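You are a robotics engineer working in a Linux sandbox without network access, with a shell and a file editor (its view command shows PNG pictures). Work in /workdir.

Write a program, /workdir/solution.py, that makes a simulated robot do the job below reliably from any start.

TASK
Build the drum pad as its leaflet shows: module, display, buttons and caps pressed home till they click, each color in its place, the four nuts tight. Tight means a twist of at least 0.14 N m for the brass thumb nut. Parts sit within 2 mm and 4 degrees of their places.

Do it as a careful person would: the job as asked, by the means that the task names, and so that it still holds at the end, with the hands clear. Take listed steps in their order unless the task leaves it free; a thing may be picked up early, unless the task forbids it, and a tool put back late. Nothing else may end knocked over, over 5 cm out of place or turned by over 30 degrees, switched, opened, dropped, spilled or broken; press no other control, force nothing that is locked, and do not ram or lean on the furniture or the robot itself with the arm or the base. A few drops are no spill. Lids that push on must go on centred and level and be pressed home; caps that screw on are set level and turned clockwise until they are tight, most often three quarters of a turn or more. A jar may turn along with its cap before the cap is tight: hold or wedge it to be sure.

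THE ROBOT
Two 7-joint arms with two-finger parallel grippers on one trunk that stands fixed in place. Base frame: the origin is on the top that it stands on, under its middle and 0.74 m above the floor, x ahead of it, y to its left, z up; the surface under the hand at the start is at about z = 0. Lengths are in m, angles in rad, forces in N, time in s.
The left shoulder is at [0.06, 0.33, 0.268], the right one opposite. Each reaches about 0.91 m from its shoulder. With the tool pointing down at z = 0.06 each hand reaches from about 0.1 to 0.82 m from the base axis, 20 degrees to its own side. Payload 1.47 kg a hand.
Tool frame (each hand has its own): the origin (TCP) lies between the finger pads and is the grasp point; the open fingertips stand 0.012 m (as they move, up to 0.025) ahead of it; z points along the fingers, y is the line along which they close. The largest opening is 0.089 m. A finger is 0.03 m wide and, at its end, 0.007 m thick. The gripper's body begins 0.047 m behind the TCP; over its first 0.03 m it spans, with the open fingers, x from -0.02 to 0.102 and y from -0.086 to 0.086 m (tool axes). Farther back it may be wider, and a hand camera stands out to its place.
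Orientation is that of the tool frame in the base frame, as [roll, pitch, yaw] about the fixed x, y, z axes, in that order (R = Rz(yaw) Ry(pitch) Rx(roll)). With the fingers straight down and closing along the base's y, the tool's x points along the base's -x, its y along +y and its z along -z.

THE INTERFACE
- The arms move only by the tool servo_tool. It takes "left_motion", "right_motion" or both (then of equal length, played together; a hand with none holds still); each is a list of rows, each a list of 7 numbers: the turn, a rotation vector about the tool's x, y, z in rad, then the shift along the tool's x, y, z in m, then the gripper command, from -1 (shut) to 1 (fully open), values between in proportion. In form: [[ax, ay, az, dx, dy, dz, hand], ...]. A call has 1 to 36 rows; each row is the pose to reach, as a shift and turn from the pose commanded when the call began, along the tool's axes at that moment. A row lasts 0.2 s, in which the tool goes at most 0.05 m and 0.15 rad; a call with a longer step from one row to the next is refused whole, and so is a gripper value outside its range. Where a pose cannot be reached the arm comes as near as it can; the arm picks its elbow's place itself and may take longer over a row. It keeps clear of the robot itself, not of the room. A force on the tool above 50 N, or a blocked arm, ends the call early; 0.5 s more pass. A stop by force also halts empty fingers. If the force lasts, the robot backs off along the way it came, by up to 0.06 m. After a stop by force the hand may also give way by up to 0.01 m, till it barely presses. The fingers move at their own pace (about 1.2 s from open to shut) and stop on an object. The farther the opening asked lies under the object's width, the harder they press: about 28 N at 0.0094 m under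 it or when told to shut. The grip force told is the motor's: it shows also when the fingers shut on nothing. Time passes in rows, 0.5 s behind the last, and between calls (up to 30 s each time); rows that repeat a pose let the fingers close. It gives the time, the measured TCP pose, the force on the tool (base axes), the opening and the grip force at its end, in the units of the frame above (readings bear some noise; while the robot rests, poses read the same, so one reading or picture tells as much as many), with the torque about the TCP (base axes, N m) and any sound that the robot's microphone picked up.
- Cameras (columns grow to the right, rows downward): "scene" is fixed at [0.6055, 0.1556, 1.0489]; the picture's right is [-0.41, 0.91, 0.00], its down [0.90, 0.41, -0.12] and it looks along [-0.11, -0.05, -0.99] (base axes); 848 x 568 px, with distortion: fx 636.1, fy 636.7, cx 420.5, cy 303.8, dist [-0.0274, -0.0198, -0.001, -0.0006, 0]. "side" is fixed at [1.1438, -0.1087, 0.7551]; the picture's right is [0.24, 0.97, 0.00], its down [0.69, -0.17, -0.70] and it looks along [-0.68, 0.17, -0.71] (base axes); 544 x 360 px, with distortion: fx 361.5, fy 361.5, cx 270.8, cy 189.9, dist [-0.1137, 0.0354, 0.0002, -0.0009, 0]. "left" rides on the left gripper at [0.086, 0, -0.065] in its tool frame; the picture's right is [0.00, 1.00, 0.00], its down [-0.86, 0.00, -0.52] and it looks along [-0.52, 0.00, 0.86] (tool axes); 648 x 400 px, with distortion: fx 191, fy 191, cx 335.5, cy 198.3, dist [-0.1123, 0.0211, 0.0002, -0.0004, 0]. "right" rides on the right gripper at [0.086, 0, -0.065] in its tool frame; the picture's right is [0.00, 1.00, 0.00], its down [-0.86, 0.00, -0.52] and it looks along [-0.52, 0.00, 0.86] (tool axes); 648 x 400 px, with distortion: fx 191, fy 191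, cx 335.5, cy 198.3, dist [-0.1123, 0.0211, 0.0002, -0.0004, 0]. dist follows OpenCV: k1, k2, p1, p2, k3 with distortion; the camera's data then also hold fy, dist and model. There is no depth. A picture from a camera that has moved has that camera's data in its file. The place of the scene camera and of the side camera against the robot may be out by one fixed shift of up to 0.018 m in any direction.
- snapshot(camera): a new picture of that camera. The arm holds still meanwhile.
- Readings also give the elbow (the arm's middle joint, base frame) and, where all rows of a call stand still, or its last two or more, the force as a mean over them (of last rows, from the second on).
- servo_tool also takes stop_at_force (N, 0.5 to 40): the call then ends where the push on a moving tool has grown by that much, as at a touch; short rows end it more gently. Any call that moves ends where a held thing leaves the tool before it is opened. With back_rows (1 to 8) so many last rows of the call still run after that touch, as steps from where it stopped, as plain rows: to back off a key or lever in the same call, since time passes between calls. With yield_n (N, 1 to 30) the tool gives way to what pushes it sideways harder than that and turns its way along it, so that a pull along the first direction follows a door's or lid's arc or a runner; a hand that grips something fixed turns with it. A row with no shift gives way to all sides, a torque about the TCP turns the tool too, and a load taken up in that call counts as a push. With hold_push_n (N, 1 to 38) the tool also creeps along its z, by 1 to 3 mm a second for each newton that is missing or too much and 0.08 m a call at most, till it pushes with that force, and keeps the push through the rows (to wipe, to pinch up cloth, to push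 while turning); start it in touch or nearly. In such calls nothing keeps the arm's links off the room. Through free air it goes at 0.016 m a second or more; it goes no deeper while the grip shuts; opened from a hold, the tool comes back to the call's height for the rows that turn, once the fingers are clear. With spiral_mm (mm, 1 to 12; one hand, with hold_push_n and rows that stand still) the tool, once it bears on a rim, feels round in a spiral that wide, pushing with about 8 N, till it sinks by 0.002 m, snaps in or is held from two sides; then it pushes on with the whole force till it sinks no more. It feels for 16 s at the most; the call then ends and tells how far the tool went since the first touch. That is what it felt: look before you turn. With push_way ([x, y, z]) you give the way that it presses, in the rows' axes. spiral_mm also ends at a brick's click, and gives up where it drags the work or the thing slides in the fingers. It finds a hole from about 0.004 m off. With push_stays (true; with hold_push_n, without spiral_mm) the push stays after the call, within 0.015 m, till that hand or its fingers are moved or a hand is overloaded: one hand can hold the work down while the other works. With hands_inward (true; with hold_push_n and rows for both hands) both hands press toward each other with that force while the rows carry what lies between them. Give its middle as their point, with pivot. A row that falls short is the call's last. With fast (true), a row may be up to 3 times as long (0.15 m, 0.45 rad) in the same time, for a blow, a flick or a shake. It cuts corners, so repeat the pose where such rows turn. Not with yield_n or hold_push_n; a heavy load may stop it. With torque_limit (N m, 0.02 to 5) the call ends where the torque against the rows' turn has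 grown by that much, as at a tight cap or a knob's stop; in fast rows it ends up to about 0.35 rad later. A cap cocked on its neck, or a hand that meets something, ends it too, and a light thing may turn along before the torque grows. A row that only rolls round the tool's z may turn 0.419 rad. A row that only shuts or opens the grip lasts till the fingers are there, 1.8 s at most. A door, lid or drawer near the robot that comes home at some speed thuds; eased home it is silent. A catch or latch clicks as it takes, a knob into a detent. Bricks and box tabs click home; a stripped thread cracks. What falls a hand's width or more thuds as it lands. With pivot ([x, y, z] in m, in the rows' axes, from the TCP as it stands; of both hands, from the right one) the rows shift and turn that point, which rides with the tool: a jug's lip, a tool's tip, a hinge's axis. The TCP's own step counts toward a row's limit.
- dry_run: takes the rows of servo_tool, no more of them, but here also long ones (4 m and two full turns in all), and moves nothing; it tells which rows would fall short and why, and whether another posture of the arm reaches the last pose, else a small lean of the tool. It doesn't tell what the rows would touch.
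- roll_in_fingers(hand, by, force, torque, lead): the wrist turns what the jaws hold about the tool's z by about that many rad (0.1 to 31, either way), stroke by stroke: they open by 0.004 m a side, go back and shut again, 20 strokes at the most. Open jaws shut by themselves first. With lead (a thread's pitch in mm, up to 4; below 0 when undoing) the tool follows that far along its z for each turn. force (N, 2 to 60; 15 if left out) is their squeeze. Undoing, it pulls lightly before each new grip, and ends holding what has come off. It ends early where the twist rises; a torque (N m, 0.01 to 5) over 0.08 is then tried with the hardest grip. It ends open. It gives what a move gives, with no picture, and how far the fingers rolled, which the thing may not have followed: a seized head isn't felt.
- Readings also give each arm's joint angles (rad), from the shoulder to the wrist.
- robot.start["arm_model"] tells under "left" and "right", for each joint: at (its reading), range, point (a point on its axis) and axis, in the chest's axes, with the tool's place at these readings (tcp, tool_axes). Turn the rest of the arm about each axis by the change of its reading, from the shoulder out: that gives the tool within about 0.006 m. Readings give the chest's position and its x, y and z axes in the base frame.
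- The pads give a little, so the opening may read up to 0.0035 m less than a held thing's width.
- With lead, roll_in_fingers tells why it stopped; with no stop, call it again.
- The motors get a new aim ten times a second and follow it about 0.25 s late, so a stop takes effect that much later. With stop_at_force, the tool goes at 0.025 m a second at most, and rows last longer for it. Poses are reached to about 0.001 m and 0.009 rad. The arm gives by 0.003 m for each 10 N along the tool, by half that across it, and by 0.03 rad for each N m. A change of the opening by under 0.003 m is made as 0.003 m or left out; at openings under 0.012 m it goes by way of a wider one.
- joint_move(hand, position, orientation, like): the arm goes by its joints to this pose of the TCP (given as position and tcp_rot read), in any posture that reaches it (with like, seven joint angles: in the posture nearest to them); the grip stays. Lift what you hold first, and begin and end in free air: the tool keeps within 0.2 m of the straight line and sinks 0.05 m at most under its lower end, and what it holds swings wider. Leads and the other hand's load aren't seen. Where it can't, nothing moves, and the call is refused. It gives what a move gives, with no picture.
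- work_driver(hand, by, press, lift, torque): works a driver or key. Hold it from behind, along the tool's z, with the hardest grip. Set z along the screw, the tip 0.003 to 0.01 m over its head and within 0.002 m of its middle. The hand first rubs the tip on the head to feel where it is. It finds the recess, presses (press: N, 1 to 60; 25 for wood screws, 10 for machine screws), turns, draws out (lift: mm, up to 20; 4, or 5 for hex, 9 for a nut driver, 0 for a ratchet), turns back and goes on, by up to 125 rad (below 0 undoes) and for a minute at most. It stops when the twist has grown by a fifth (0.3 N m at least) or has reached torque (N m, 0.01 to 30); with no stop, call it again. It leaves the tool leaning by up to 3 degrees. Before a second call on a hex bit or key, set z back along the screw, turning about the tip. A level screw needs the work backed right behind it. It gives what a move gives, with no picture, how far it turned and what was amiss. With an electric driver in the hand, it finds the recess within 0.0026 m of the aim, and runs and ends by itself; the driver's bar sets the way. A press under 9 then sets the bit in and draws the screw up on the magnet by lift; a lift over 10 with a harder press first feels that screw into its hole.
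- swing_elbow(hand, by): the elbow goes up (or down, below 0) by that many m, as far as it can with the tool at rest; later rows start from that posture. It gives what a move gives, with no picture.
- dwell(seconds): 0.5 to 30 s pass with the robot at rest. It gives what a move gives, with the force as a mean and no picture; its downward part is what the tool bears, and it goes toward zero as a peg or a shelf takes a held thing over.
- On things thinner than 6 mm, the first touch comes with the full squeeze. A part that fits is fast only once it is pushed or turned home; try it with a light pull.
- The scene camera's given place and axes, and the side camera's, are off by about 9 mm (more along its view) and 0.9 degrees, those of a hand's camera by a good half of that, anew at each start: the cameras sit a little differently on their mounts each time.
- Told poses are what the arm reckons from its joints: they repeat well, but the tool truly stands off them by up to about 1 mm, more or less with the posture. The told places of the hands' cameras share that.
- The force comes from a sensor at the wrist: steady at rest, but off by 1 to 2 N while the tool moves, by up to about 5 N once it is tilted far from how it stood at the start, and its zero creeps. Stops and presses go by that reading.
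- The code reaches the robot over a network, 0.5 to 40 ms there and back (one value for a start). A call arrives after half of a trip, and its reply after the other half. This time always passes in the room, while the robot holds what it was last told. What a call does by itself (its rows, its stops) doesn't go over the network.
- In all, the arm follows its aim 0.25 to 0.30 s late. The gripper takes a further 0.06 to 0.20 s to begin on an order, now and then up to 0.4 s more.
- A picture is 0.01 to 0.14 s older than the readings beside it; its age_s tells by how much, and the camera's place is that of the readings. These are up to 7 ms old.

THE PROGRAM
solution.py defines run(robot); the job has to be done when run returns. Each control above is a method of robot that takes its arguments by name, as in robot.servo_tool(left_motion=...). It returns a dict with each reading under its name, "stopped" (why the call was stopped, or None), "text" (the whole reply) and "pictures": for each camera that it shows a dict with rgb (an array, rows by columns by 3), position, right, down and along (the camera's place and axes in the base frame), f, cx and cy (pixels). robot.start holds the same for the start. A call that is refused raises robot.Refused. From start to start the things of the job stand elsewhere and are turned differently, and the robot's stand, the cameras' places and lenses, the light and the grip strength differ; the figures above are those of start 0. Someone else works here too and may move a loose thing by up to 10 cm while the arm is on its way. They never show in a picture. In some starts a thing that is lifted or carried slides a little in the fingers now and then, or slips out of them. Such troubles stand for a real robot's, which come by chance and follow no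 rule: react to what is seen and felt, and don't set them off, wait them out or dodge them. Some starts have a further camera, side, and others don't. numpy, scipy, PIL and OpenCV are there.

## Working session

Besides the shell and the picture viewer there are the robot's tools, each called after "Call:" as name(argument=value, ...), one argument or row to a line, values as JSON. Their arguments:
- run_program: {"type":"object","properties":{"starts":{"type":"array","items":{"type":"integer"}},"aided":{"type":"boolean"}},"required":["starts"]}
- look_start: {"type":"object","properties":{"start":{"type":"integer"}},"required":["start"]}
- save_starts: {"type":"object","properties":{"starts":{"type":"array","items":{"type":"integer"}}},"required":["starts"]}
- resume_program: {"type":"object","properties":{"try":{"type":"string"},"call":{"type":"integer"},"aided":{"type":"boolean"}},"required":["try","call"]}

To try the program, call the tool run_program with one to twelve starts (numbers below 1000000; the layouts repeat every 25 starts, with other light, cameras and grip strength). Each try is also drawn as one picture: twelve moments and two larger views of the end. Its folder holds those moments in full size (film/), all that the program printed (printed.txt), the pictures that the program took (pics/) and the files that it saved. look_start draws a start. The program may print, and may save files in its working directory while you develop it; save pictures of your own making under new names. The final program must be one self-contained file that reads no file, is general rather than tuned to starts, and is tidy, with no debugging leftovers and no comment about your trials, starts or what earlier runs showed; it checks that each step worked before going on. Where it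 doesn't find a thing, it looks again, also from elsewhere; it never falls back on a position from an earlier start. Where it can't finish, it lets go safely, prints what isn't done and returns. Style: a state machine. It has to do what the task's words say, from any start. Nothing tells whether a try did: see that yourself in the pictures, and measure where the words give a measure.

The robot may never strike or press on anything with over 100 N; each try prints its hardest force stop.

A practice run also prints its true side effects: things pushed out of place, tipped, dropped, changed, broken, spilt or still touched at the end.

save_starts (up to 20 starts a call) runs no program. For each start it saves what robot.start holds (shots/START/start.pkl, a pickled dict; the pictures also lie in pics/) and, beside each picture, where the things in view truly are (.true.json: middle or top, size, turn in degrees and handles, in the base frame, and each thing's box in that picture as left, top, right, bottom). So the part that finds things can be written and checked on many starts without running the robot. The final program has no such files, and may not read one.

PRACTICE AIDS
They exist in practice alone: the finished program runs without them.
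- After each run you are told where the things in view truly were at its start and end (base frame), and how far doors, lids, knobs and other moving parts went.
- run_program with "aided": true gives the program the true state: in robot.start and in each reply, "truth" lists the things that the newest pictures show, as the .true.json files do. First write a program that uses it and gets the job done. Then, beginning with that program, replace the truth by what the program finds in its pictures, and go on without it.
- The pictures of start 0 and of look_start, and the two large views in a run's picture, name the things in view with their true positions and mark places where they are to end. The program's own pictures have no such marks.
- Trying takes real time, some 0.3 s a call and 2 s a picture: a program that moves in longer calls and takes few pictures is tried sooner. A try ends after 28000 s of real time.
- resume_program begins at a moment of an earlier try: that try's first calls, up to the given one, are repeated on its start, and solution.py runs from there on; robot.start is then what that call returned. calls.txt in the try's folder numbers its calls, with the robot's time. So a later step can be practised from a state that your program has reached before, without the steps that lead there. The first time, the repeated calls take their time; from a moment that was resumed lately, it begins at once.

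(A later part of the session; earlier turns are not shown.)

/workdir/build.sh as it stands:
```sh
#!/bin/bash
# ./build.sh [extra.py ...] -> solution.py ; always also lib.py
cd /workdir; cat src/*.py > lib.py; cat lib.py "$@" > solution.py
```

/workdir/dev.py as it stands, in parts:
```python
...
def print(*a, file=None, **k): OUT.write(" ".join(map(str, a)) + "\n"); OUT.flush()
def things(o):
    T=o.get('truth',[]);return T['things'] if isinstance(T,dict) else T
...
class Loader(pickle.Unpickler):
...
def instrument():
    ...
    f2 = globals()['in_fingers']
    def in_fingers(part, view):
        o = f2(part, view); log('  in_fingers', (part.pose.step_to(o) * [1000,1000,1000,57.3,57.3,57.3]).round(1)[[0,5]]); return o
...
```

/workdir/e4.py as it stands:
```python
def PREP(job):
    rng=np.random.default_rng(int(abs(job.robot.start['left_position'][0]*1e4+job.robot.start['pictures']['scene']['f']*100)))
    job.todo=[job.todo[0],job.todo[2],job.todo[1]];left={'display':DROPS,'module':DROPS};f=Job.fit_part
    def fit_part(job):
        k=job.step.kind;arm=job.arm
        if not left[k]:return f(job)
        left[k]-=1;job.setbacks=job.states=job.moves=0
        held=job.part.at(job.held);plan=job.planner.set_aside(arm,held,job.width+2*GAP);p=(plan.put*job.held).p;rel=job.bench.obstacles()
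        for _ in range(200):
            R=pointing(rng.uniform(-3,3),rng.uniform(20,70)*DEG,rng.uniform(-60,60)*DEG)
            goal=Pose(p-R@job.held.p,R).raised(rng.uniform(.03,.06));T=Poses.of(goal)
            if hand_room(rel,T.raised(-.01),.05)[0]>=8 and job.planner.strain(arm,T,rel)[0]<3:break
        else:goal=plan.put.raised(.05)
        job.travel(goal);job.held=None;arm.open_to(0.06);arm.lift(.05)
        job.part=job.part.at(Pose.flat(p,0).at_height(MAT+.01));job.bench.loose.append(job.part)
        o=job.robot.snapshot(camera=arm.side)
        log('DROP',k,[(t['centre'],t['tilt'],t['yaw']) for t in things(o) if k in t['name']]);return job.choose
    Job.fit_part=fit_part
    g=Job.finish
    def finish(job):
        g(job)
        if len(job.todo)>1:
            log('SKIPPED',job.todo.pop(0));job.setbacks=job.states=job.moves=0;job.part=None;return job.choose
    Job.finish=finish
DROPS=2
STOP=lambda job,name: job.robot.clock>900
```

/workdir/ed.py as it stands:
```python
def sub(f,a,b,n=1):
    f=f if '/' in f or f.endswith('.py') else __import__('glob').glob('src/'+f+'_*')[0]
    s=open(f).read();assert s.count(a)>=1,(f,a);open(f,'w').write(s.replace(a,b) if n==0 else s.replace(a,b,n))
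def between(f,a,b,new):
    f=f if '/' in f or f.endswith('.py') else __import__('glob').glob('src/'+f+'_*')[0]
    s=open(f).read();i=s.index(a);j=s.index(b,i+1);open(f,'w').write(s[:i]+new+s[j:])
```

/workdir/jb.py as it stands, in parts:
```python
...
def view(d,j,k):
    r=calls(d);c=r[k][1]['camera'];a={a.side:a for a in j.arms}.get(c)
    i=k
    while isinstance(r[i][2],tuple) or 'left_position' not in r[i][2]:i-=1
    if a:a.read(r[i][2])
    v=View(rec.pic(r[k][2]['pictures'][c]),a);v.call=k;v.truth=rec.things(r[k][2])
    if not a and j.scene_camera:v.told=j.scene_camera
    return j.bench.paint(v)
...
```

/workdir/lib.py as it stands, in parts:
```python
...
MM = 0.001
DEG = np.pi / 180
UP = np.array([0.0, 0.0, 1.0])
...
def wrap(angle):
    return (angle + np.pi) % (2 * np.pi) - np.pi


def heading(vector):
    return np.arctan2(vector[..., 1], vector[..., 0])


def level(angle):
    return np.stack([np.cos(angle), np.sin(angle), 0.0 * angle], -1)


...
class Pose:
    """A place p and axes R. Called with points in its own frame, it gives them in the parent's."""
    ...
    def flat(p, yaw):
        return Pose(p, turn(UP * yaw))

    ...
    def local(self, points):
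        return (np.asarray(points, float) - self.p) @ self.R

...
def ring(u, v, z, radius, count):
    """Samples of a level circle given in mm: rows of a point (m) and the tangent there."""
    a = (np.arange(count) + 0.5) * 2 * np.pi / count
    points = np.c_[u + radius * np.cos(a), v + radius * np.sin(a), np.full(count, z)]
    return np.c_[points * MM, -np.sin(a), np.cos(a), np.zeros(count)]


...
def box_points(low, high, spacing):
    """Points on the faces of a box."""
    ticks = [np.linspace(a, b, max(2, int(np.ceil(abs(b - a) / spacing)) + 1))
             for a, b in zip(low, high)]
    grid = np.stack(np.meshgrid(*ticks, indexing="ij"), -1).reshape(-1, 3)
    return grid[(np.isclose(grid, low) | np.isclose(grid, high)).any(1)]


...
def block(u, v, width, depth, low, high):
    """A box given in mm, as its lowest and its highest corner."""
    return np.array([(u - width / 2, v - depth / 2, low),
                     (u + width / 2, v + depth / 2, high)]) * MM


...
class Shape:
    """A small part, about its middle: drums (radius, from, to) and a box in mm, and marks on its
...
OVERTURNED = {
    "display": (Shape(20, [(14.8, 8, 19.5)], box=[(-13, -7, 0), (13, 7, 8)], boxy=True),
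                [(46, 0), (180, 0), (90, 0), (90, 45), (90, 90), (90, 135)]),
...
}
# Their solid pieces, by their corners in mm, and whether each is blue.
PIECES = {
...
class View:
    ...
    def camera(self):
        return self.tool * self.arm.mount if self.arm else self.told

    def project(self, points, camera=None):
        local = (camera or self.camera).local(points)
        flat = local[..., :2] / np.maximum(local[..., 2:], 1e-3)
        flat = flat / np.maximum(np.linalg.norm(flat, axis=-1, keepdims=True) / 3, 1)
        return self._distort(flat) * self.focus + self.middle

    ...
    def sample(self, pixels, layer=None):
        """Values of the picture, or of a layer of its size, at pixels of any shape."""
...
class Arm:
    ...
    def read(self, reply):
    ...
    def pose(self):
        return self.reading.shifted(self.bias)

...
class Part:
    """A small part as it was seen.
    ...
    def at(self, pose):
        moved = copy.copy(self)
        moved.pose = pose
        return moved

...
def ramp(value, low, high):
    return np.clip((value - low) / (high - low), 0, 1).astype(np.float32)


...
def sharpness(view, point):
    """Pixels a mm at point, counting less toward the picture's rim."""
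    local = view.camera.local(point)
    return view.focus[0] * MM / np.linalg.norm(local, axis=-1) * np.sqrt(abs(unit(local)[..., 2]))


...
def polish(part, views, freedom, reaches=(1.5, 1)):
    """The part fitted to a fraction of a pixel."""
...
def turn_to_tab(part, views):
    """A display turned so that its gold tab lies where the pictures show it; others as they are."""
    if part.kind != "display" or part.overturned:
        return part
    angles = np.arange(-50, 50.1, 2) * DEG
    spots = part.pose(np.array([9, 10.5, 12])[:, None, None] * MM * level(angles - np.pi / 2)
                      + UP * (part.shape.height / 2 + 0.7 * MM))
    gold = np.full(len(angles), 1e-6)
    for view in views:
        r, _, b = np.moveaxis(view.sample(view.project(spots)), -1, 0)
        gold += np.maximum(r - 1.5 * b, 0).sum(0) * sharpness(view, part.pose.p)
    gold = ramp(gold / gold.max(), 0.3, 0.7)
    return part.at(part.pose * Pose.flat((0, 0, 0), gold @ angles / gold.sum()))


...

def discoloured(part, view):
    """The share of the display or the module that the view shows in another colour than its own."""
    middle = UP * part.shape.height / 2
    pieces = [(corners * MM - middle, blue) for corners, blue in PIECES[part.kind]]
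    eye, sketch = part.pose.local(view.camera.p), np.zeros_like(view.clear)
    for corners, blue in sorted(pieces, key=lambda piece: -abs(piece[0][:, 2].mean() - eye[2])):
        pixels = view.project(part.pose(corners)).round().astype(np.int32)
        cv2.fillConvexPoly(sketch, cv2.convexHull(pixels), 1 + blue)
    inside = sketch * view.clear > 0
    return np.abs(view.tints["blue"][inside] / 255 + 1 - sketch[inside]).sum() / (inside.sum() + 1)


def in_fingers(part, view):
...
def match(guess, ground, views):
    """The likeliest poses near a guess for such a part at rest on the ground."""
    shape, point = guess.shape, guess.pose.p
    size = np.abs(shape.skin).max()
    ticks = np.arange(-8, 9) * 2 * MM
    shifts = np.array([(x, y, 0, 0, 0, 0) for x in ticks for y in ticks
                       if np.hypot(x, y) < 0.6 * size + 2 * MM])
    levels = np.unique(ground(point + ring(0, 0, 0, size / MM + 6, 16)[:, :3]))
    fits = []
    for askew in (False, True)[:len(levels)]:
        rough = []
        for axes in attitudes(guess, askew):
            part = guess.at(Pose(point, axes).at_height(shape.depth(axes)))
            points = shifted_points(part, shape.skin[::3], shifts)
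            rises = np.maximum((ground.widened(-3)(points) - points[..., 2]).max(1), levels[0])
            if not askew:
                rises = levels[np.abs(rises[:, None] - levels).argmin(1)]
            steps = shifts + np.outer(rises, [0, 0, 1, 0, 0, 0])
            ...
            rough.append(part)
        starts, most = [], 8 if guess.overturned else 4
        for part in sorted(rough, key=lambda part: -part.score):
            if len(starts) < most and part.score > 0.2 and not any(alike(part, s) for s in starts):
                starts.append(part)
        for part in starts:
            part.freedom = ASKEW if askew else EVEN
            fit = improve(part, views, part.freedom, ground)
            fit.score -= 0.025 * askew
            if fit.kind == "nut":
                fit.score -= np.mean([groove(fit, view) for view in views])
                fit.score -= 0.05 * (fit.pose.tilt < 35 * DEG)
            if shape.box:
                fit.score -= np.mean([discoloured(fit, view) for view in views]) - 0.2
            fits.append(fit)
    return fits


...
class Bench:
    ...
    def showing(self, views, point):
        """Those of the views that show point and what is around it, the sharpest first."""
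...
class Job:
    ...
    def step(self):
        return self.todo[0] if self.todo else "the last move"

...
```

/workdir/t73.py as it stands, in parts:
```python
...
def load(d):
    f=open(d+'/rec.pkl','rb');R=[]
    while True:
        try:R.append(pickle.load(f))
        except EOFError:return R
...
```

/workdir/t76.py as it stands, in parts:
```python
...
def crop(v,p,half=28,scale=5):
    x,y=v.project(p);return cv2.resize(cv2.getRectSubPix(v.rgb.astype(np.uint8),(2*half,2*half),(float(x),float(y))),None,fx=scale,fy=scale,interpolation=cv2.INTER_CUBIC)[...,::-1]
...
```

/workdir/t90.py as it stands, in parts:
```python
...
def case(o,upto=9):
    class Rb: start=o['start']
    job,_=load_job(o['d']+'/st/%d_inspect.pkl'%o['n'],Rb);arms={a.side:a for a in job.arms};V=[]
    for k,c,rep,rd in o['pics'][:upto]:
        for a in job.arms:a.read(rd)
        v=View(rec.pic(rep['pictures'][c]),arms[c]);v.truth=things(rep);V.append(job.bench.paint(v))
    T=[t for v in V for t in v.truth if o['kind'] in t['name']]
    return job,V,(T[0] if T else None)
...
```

View /workdir/v/a.png

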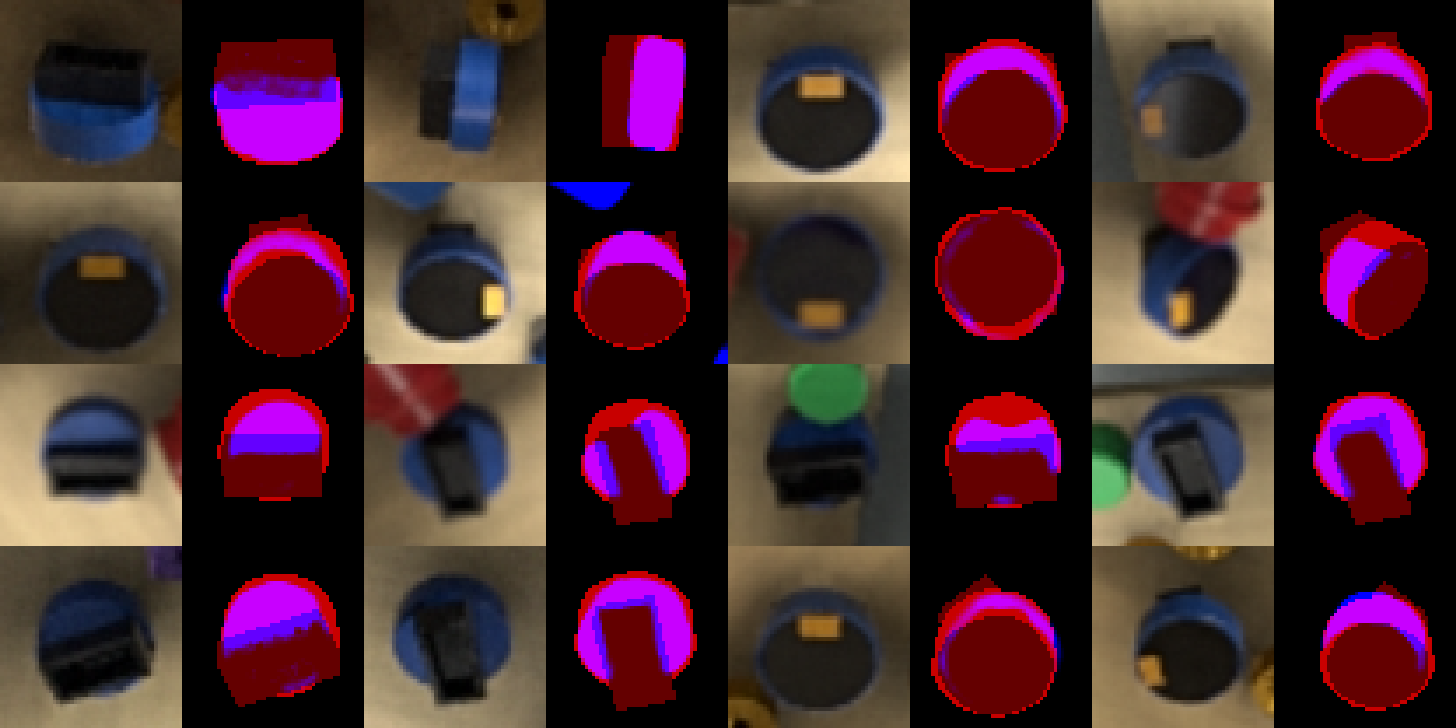

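```bash
cd /workdir && cat > p1.py <<'E'
from ed import *
sub('b','''Shape(20, [(14.8, 8, 19.5)], box=[(-13, -7, 0), (13, 7, 8)], boxy=True)''','''Shape(20, [(14.8, 9, 19.5)], box=[(-12, -6.2, 0), (12, 6.2, 9)], boxy=True)''')
between('b','# Their solid pieces','KINDS =','''# Their pieces, as points on them, and whether each is blue.
PIECES = {
    "display": [(box_points(*block(0, 0, 23, 11, 0, 9), 1), False),
                (np.vstack([ring(0, 0, z, 14.4, 16)[:, :3] for z in (9.2, 19.5)]), True),
                (ring(0, 0, 20, 13.2, 16)[:, :3], False)],
    "module": [(box_points(*block(0, 0, 45, 19, 0, 9.5), 1), False),
               (box_points(*block(0, 0, 45, 19, 9.5, 11), 1), True)],
}
''')
between('e','def discoloured(','def in_fingers(','''def discoloured(part, view):
    """The share of the display or the module that the view shows in another colour than its own."""
    foot, sketch = part.pose * Pose(-UP * part.shape.height / 2), np.zeros_like(view.clear)
    eye = foot.local(view.camera.p)
    for points, blue in sorted(PIECES[part.kind], key=lambda p: -abs(p[0][:, 2].mean() - eye[2])):
        pixels = view.project(foot(points)).round().astype(np.int32)
        cv2.fillConvexPoly(sketch, cv2.convexHull(pixels), 1 + blue)
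    inside = sketch * view.clear > 0
    return np.abs(view.tints["blue"][inside] / 255 + 1 - sketch[inside]).sum() / (inside.sum() + 1)


''')
sub('e','''                fit.score -= np.mean([discoloured(fit, view) for view in views]) - 0.2''','''                fit.score -= 1.5 * (np.mean([discoloured(fit, view) for view in views]) - 0.2)''')
sub('e','np.arange(-50, 50.1, 2) * DEG','np.arange(0, 360, 2) * DEG')
sub('e','gold @ angles / gold.sum()','heading(gold @ level(angles))')
E
python3 p1.py && ./build.sh dev.py e4.py && cat > t91.py <<'E'
exec(open('t90.py').read().split("\nif __name__")[0])
D=[o for f in sys.argv[1].split(',') for o in pickle.load(open(f,'rb'))];M={};S={};E={}
for o in D[int(sys.argv[2])::2]:
    job,V,t=case(o,int(sys.argv[3]) if len(sys.argv)>3 else 2)
    if not t:continue
    p=np.array(t['centre']);k=o['kind'];c='slate' if k=='display' else 'blue';vs=job.bench.showing(V,p)
    if len(vs)<2 or p[2]>.03:continue
    fits=[f for ov in (False,True) for f in match(Part(k,c,Pose(p+[.002,-.001,0]),ov),job.bench.ground,vs)]
    fits.sort(key=lambda f:-f.score);key=(k,t['tilt']>40)
    if not fits:print('none',o['d'],o['n'],k,t['tilt']);continue
    good=[f for f in fits if abs(f.pose.tilt/DEG-t['tilt'])<30 and f.overturned==key[1]];wrong=[f.score for f in fits if f not in good]
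    m=max([g.score for g in good],default=0)-max(wrong,default=0);M.setdefault(key,[]).append(round(m,2))
    if good:
        S.setdefault(key,[]).append((good[0].score,np.mean([discoloured(good[0],v) for v in vs])))
        b=polish(turn_to_tab(good[0],vs),vs,good[0].freedom,(1.5,1,1));e=np.linalg.norm(b.pose.p-p)/MM;y=abs(wrap(b.pose.yaw-t['yaw']*DEG))/DEG*(not key[1])
        E.setdefault(key,[]).append((e,y))
    if m<0.1 or e>3 or y>5:print(o['d'][5:],o['n'],k,'true',t['tilt'],t['yaw'],[(round(float(f.score),2),int(f.pose.tilt/DEG),int(f.pose.yaw/DEG),f.overturned*1) for f in fits[:3]],'m %.2f off %.1f yaw %.1f'%(m,e,y))
for k in M:print(k,len(M[k]),'margin',np.percentile(M[k],[0,5,25,50]).round(2),'score,stain',np.percentile(S[k],[0,50,100],axis=0).T.round(2).tolist(),'err',np.percentile(E[k],[50,90,100],axis=0).T.round(1).tolist())
E
export OMP_NUM_THREADS=1; (python3 t91.py box.pkl,box2.pkl 0 > o1.txt 2>&1 & python3 t91.py box.pkl,box2.pkl 1 > o2.txt 2>&1; wait); cat o1.txt o2.txt
```

```text
028_start102 119 display true 23 73.0 [(0.84, 31, -173, 1), (0.79, 31, 63, 1), (0.77, 42, 107, 1)] m -0.12 off 0.4 yaw 13.0
028_start127 105 display true 23 73.0 [(0.72, 51, 98, 1), (0.71, 29, 56, 1), (0.7, 46, 98, 1)] m -0.02 off 1.0 yaw 0.9
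030_start127 191 display true 23 73.0 [(0.79, 34, 62, 1), (0.73, 38, 105, 1), (0.72, 18, 71, 0)] m -0.06 off 1.2 yaw 0.9
030_start215 95 display true 0 -10.0 [(0.6, 0, -8, 0), (0.59, 35, -2, 1), (0.58, 0, 102, 0)] m 0.01 off 0.8 yaw 0.5
031_start51 56 display true 0 85.0 [(0.56, 0, 84, 0), (0.53, 0, -137, 0), (0.52, 7, 87, 0)] m 0.07 off 2.2 yaw 0.7
('module', False) 35 margin [0.26 0.72 0.88 0.91] score,stain [[0.83, 0.92, 0.99], [0.11, 0.15, 0.18]] err [[0.6, 1.0, 1.9], [0.3, 0.6, 0.7]]
('display', False) 27 margin [-0.12 -0.05  0.15  0.22] score,stain [[0.41, 0.58, 0.78], [0.11, 0.15, 0.19]] err [[0.9, 1.4, 2.2], [0.7, 1.4, 13.0]]
('display', True) 36 margin [0.3  0.36 0.47 0.62] score,stain [[0.51, 0.75, 0.99], [0.11, 0.17, 0.32]] err [[1.1, 1.7, 2.8], [0.0, 0.0, 0.0]]
('module', True) 2 margin [0.44 0.45 0.48 0.52] score,stain [[0.86, 0.91, 0.96], [0.06, 0.08, 0.1]] err [[1.2, 1.2, 1.2], [0.0, 0.0, 0.0]]
021_start72 84 display true 0 -153.0 [(0.71, 0, -154, 0), (0.65, 27, 119, 1), (0.64, 0, -63, 0)] m 0.06 off 0.7 yaw 1.4
021_start74 79 display true 0 -12.0 [(0.61, 31, 0, 1), (0.55, 0, -18, 0), (0.5, 0, -176, 0)] m -0.06 off 0.9 yaw 0.2
021_start77 101 display true 23 73.0 [(0.74, 29, 56, 1), (0.71, 39, 106, 1), (0.7, 37, 137, 1)] m -0.04 off 0.5 yaw 0.6
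028_start111 81 display true 0 23.0 [(0.57, 0, 18, 0), (0.57, 0, -115, 0), (0.55, 0, -164, 0)] m 0.06 off 0.4 yaw 1.1
030_start202 98 display true 23 73.0 [(0.81, 39, 104, 1), (0.8, 34, 135, 1), (0.79, 28, 57, 1)] m -0.11 off 1.2 yaw 0.9
031_start67 89 display true 0 -137.0 [(0.53, 0, -63, 0), (0.51, 0, -135, 0), (0.5, 0, 172, 0)] m 0.09 off 1.2 yaw 2.2
031_start67 375 module true 42 67.0 [(0.54, 0, 70, 0), (0.23, 0, -115, 0), (0.04, 0, 36, 0)] m -0.54 off 0.5 yaw 0.2
('display', False) 34 margin [-0.11 -0.05  0.15  0.2 ] score,stain [[0.5, 0.59, 0.72], [0.12, 0.15, 0.21]] err [[0.7, 1.2, 1.3], [0.8, 2.1, 2.3]]
('module', False) 28 margin [0.7  0.79 0.83 0.89] score,stain [[0.85, 0.92, 0.98], [0.11, 0.15, 0.19]] err [[0.6, 1.2, 2.0], [0.3, 0.7, 0.8]]
('display', True) 40 margin [0.33 0.37 0.43 0.64] score,stain [[0.46, 0.75, 1.0], [0.08, 0.17, 0.33]] err [[0.9, 1.7, 1.9], [0.0, 0.0, 0.0]]
Traceback (most recent call last):
  File "/workdir/t91.py", line 18, in <module>
    for k in M:print(k,len(M[k]),'margin',np.percentile(M[k],[0,5,25,50]).round(2),'score,stain',np.percentile(S[k],[0,50,100],axis=0).T.round(2).tolist(),'err',np.percentile(E[k],[50,90,100],axis=0).T.round(1).tolist())
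                                                                                                               ~^^^
KeyError: ('module', True)
```

```bash
cd /workdir && cat > p1.py <<'E'
from ed import *
sub('e','''    for askew in (False, True)[:len(levels)]:''','''    for askew in (False, True) if len(levels) > 1 and not guess.overturned else (False,):''')
sub('e','''            fit.score -= 0.025 * askew
''','''            fit.score -= 0.025 * askew + 0.08 * fit.overturned
''')
E
python3 p1.py && ./build.sh dev.py e4.py && sed -i 's/^for k in M:print/for k in S:print/' t91.py
export OMP_NUM_THREADS=1; (python3 t91.py box.pkl,box2.pkl 0 > o1.txt 2>&1 & python3 t91.py box.pkl,box2.pkl 1 > o2.txt 2>&1; wait); cat o1.txt o2.txt
```

```text
028_start102 119 display true 23 73.0 [(0.72, 22, 73, 0), (0.58, 45, 108, 1), (0.57, 46, 146, 1)] m 0.14 off 0.4 yaw 13.0
028_start127 105 display true 23 73.0 [(0.7, 20, 73, 0), (0.63, 25, -28, 0), (0.62, 46, 98, 1)] m 0.07 off 1.0 yaw 0.9
('module', False) 35 margin [0.26 0.8  0.96 0.99] score,stain [[0.83, 0.92, 0.99], [0.11, 0.15, 0.18]] err [[0.6, 1.0, 1.9], [0.3, 0.6, 0.7]]
('display', False) 27 margin [0.07 0.14 0.24 0.3 ] score,stain [[0.41, 0.58, 0.78], [0.11, 0.15, 0.19]] err [[0.9, 1.4, 2.2], [0.7, 1.4, 13.0]]
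('display', True) 36 margin [0.22 0.28 0.39 0.58] score,stain [[0.43, 0.67, 0.91], [0.11, 0.17, 0.32]] err [[1.1, 1.7, 2.8], [0.0, 0.0, 0.0]]
('module', True) 2 margin [0.44 0.45 0.48 0.52] score,stain [[0.78, 0.83, 0.88], [0.06, 0.08, 0.1]] err [[1.2, 1.2, 1.2], [0.0, 0.0, 0.0]]
030_start202 98 display true 23 73.0 [(0.7, 23, 75, 0), (0.67, 28, -88, 0), (0.65, 45, 118, 1)] m 0.04 off 1.2 yaw 0.9
031_start67 375 module true 42 67.0 [(0.54, 0, 70, 0), (0.23, 0, -115, 0), (0.04, 0, 36, 0)] m -0.54 off 0.5 yaw 0.2
('display', False) 34 margin [0.04 0.16 0.25 0.29] score,stain [[0.5, 0.59, 0.72], [0.12, 0.15, 0.21]] err [[0.7, 1.2, 1.3], [0.8, 2.1, 2.3]]
('module', False) 28 margin [0.78 0.87 0.93 0.98] score,stain [[0.85, 0.92, 0.98], [0.11, 0.15, 0.19]] err [[0.6, 1.2, 2.0], [0.3, 0.7, 0.8]]
('display', True) 40 margin [0.25 0.29 0.38 0.57] score,stain [[0.38, 0.67, 0.92], [0.08, 0.17, 0.33]] err [[0.9, 1.7, 1.9], [0.0, 0.0, 0.0]]
```

```bash
cd /workdir && sed -i 's/0.08 \* fit.overturned/0.13 * fit.overturned/' src/e_parts.py && ./build.sh dev.py e4.py && cat > t94.py <<'E'
exec(open('t90.py').read().split("\nif __name__")[0])
D=pickle.load(open('box.pkl','rb'));T=[]
for o in D:
    if (o['d'][-12:],o['n']) not in (('028_start102',119),):continue
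    job,V,t=case(o,2);p=np.array(t['centre']);vs=job.bench.showing(V,p)
    part=max(match(Part('display','slate',Pose(p+[.002,-.001,0])),job.bench.ground,vs),key=lambda f:f.score)
    angles = np.arange(0, 360, 6) * DEG
    spots = part.pose(np.array([9, 10.5, 12])[:, None, None] * MM * level(angles - np.pi / 2) + UP * (part.shape.height / 2 + 0.7 * MM))
    for view in vs:
        r, _, b = np.moveaxis(view.sample(view.project(spots)), -1, 0);print(np.maximum(r - 1.5 * b, 0).sum(0).astype(int))
        T.append(crop(view,p,30,6))
    print(part.pose.yaw/DEG,turn_to_tab(part,vs).pose.yaw/DEG)
cv2.imwrite('v/a.png',np.hstack(T))
E
OMP_NUM_THREADS=1 python3 t94.py
```

```text
[ 0  0  0  0  0 52 37 15  5  1  5  3  3  1  2  6  4  2  0  0  0  0  0  0  0  0  1  0  0  0  0  0  0  0  0  0  0  0  0  0  0  0  0  0  0  0  0  0  0  1  7 10  9 24 76 59  0  0  0  0]
[ 0  0  0  0  0 18 43 17  0  0  0  0  0  0  0  0  0  0  0  0  0  0  0  0  0  0  0  0  0  0  0  0  0  0  0  0  0  0  0  0  0  0  0  0  0  0  0  0  0  0  0  2  7 20 47 68  8  0  0  0]
73.32891818133879 63.27528842264238
```

View /workdir/v/a.png

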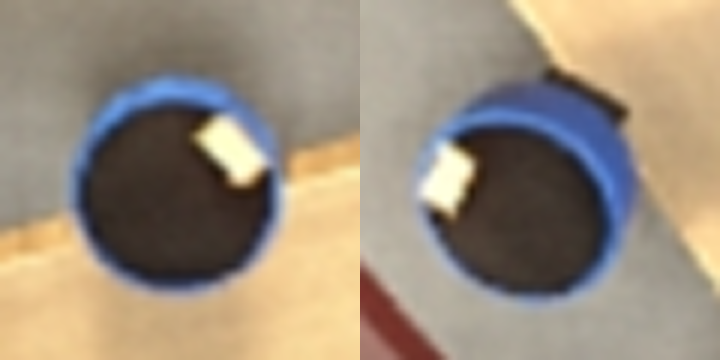

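```bash
cd /workdir && cat > t95.py <<'E'
exec(open('t90.py').read().split("\nif __name__")[0])
D=[o for f in ('box.pkl','box2.pkl') for o in pickle.load(open(f,'rb')) if o['kind']=='display'];E={}
def tab(part,views,k,med):
    angles = np.arange(0, 360, 2) * DEG
    spots = part.pose(np.array([9, 10.5, 12])[:, None, None] * MM * level(angles - np.pi / 2) + UP * (part.shape.height / 2 + 0.7 * MM))
    gold = np.full(len(angles), 1e-6)
    for view in views:
        r, _, b = np.moveaxis(view.sample(view.project(spots)), -1, 0)
        gold += np.maximum(r - k * b, 0).sum(0) * sharpness(view, part.pose.p)
    gold=gold-med*np.median(gold)
    gold = ramp(gold / gold.max(), 0.3, 0.7)
    return part.at(part.pose * Pose.flat((0, 0, 0), heading(gold @ level(angles))))
for o in D:
    tr=[t for p in o['pics'] for t in things(p[2]) if 'display' in t['name']]
    if not tr or tr[0]['tilt']>40:continue
    job,V,t=case(o,2);p=np.array(t['centre']);vs=job.bench.showing(V,p)
    if len(vs)<2 or p[2]>.03:continue
    part=max(match(Part('display','slate',Pose(p+[.002,-.001,0])),job.bench.ground,vs),key=lambda f:f.score)
    for k in (1.5,1.1,0.85,.6):
        a=tab(part,vs,k,1);b=polish(a,vs,a.freedom,(1.5,1,1))
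        E.setdefault(k,[]).append([abs(wrap(x.pose.yaw-t['yaw']*DEG))/DEG for x in (a,b)])
for k in E:print(k,np.percentile(E[k],[50,90,97,100],axis=0).T.round(1).tolist())
E
OMP_NUM_THREADS=1 python3 t95.py
```

```text
1.5 [[1.8, 5.0, 6.1, 9.7], [0.7, 2.0, 2.3, 13.0]]
1.1 [[1.7, 4.5, 5.7, 6.1], [0.7, 1.6, 2.3, 2.6]]
0.85 [[1.7, 4.3, 5.5, 5.9], [0.7, 1.5, 2.2, 2.5]]
0.6 [[1.8, 4.2, 5.4, 5.8], [0.7, 1.5, 2.2, 2.4]]
```

```bash
cd /workdir && cat > p1.py <<'E'
from ed import *
between('e','    gold = np.full(len(angles), 1e-6)','    return part.at(part.pose * Pose.flat((0, 0, 0), heading','''    gold = sum((view.sample(view.project(spots)) @ [1, 0, -0.8]).sum(0).clip(0)
               * sharpness(view, part.pose.p) for view in views)
    gold = ramp(gold - np.median(gold), *np.array([0.3, 0.7]) * (np.ptp(gold) + 1))
''')
sub('e4.py',"job.todo=[job.todo[0],job.todo[2],job.todo[1]];","job.todo=[job.todo[0],job.todo[2],job.todo[1]]+job.todo[3:];")
sub('e4.py',"if len(job.todo)>1:","if job.step.kind=='display':")
sub('e4.py',"STOP=lambda job,name: job.robot.clock>900","STOP=lambda job,name: job.robot.clock>1100 or job.step.kind=='plate'")
sub('e4.py',"rng.uniform(20,70)*DEG,rng.uniform(-60,60)*DEG","rng.uniform(30,80)*DEG,rng.uniform(-75,75)*DEG")
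E
python3 p1.py && ./build.sh dev.py e4.py && sed -n '/^def turn_to_tab/,/^def groove/p' src/e_parts.py && cp -r src src_c12b && export OMP_NUM_THREADS=1 && (python3 t91.py box.pkl 0 > o1.txt 2>&1 & python3 t91.py box.pkl 1 > o2.txt 2>&1; wait); cat o1.txt o2.txt
```

```text
def turn_to_tab(part, views):
    """A display turned so that its gold tab lies where the pictures show it; others as they are."""
    if part.kind != "display" or part.overturned:
        return part
    angles = np.arange(0, 360, 2) * DEG
    spots = part.pose(np.array([9, 10.5, 12])[:, None, None] * MM * level(angles - np.pi / 2)
                      + UP * (part.shape.height / 2 + 0.7 * MM))
    gold = sum((view.sample(view.project(spots)) @ [1, 0, -0.8]).sum(0).clip(0)
               * sharpness(view, part.pose.p) for view in views)
    gold = ramp(gold - np.median(gold), *np.array([0.3, 0.7]) * (np.ptp(gold) + 1))
    return part.at(part.pose * Pose.flat((0, 0, 0), heading(gold @ level(angles))))


def groove(part, view):
('module', False) 21 margin [0.26 0.97 1.02 1.05] score,stain [[0.83, 0.91, 0.99], [0.11, 0.15, 0.18]] err [[0.6, 1.0, 1.3], [0.3, 0.6, 0.7]]
('display', False) 17 margin [0.12 0.18 0.3  0.33] score,stain [[0.41, 0.6, 0.78], [0.12, 0.15, 0.19]] err [[0.7, 1.0, 1.2], [0.6, 1.3, 2.5]]
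('display', True) 3 margin [0.24 0.26 0.32 0.4 ] score,stain [[0.61, 0.65, 0.75], [0.18, 0.25, 0.26]] err [[1.2, 1.4, 1.5], [0.0, 0.0, 0.0]]
030_start202 98 display true 23 73.0 [(0.7, 23, 75, 0), (0.67, 28, -88, 0), (0.64, 23, -153, 0)] m 0.09 off 1.2 yaw 0.7
('display', False) 23 margin [0.09 0.2  0.3  0.32] score,stain [[0.5, 0.58, 0.71], [0.12, 0.15, 0.21]] err [[0.7, 1.2, 1.2], [0.8, 2.1, 2.2]]
('module', False) 14 margin [0.92 0.93 0.97 1.04] score,stain [[0.85, 0.91, 0.95], [0.11, 0.15, 0.18]] err [[0.5, 0.8, 0.9], [0.3, 0.7, 0.7]]
('display', True) 3 margin [0.39 0.39 0.41 0.43] score,stain [[0.72, 0.74, 0.78], [0.19, 0.19, 0.21]] err [[0.6, 0.8, 0.9], [0.0, 0.0, 0.0]]
```

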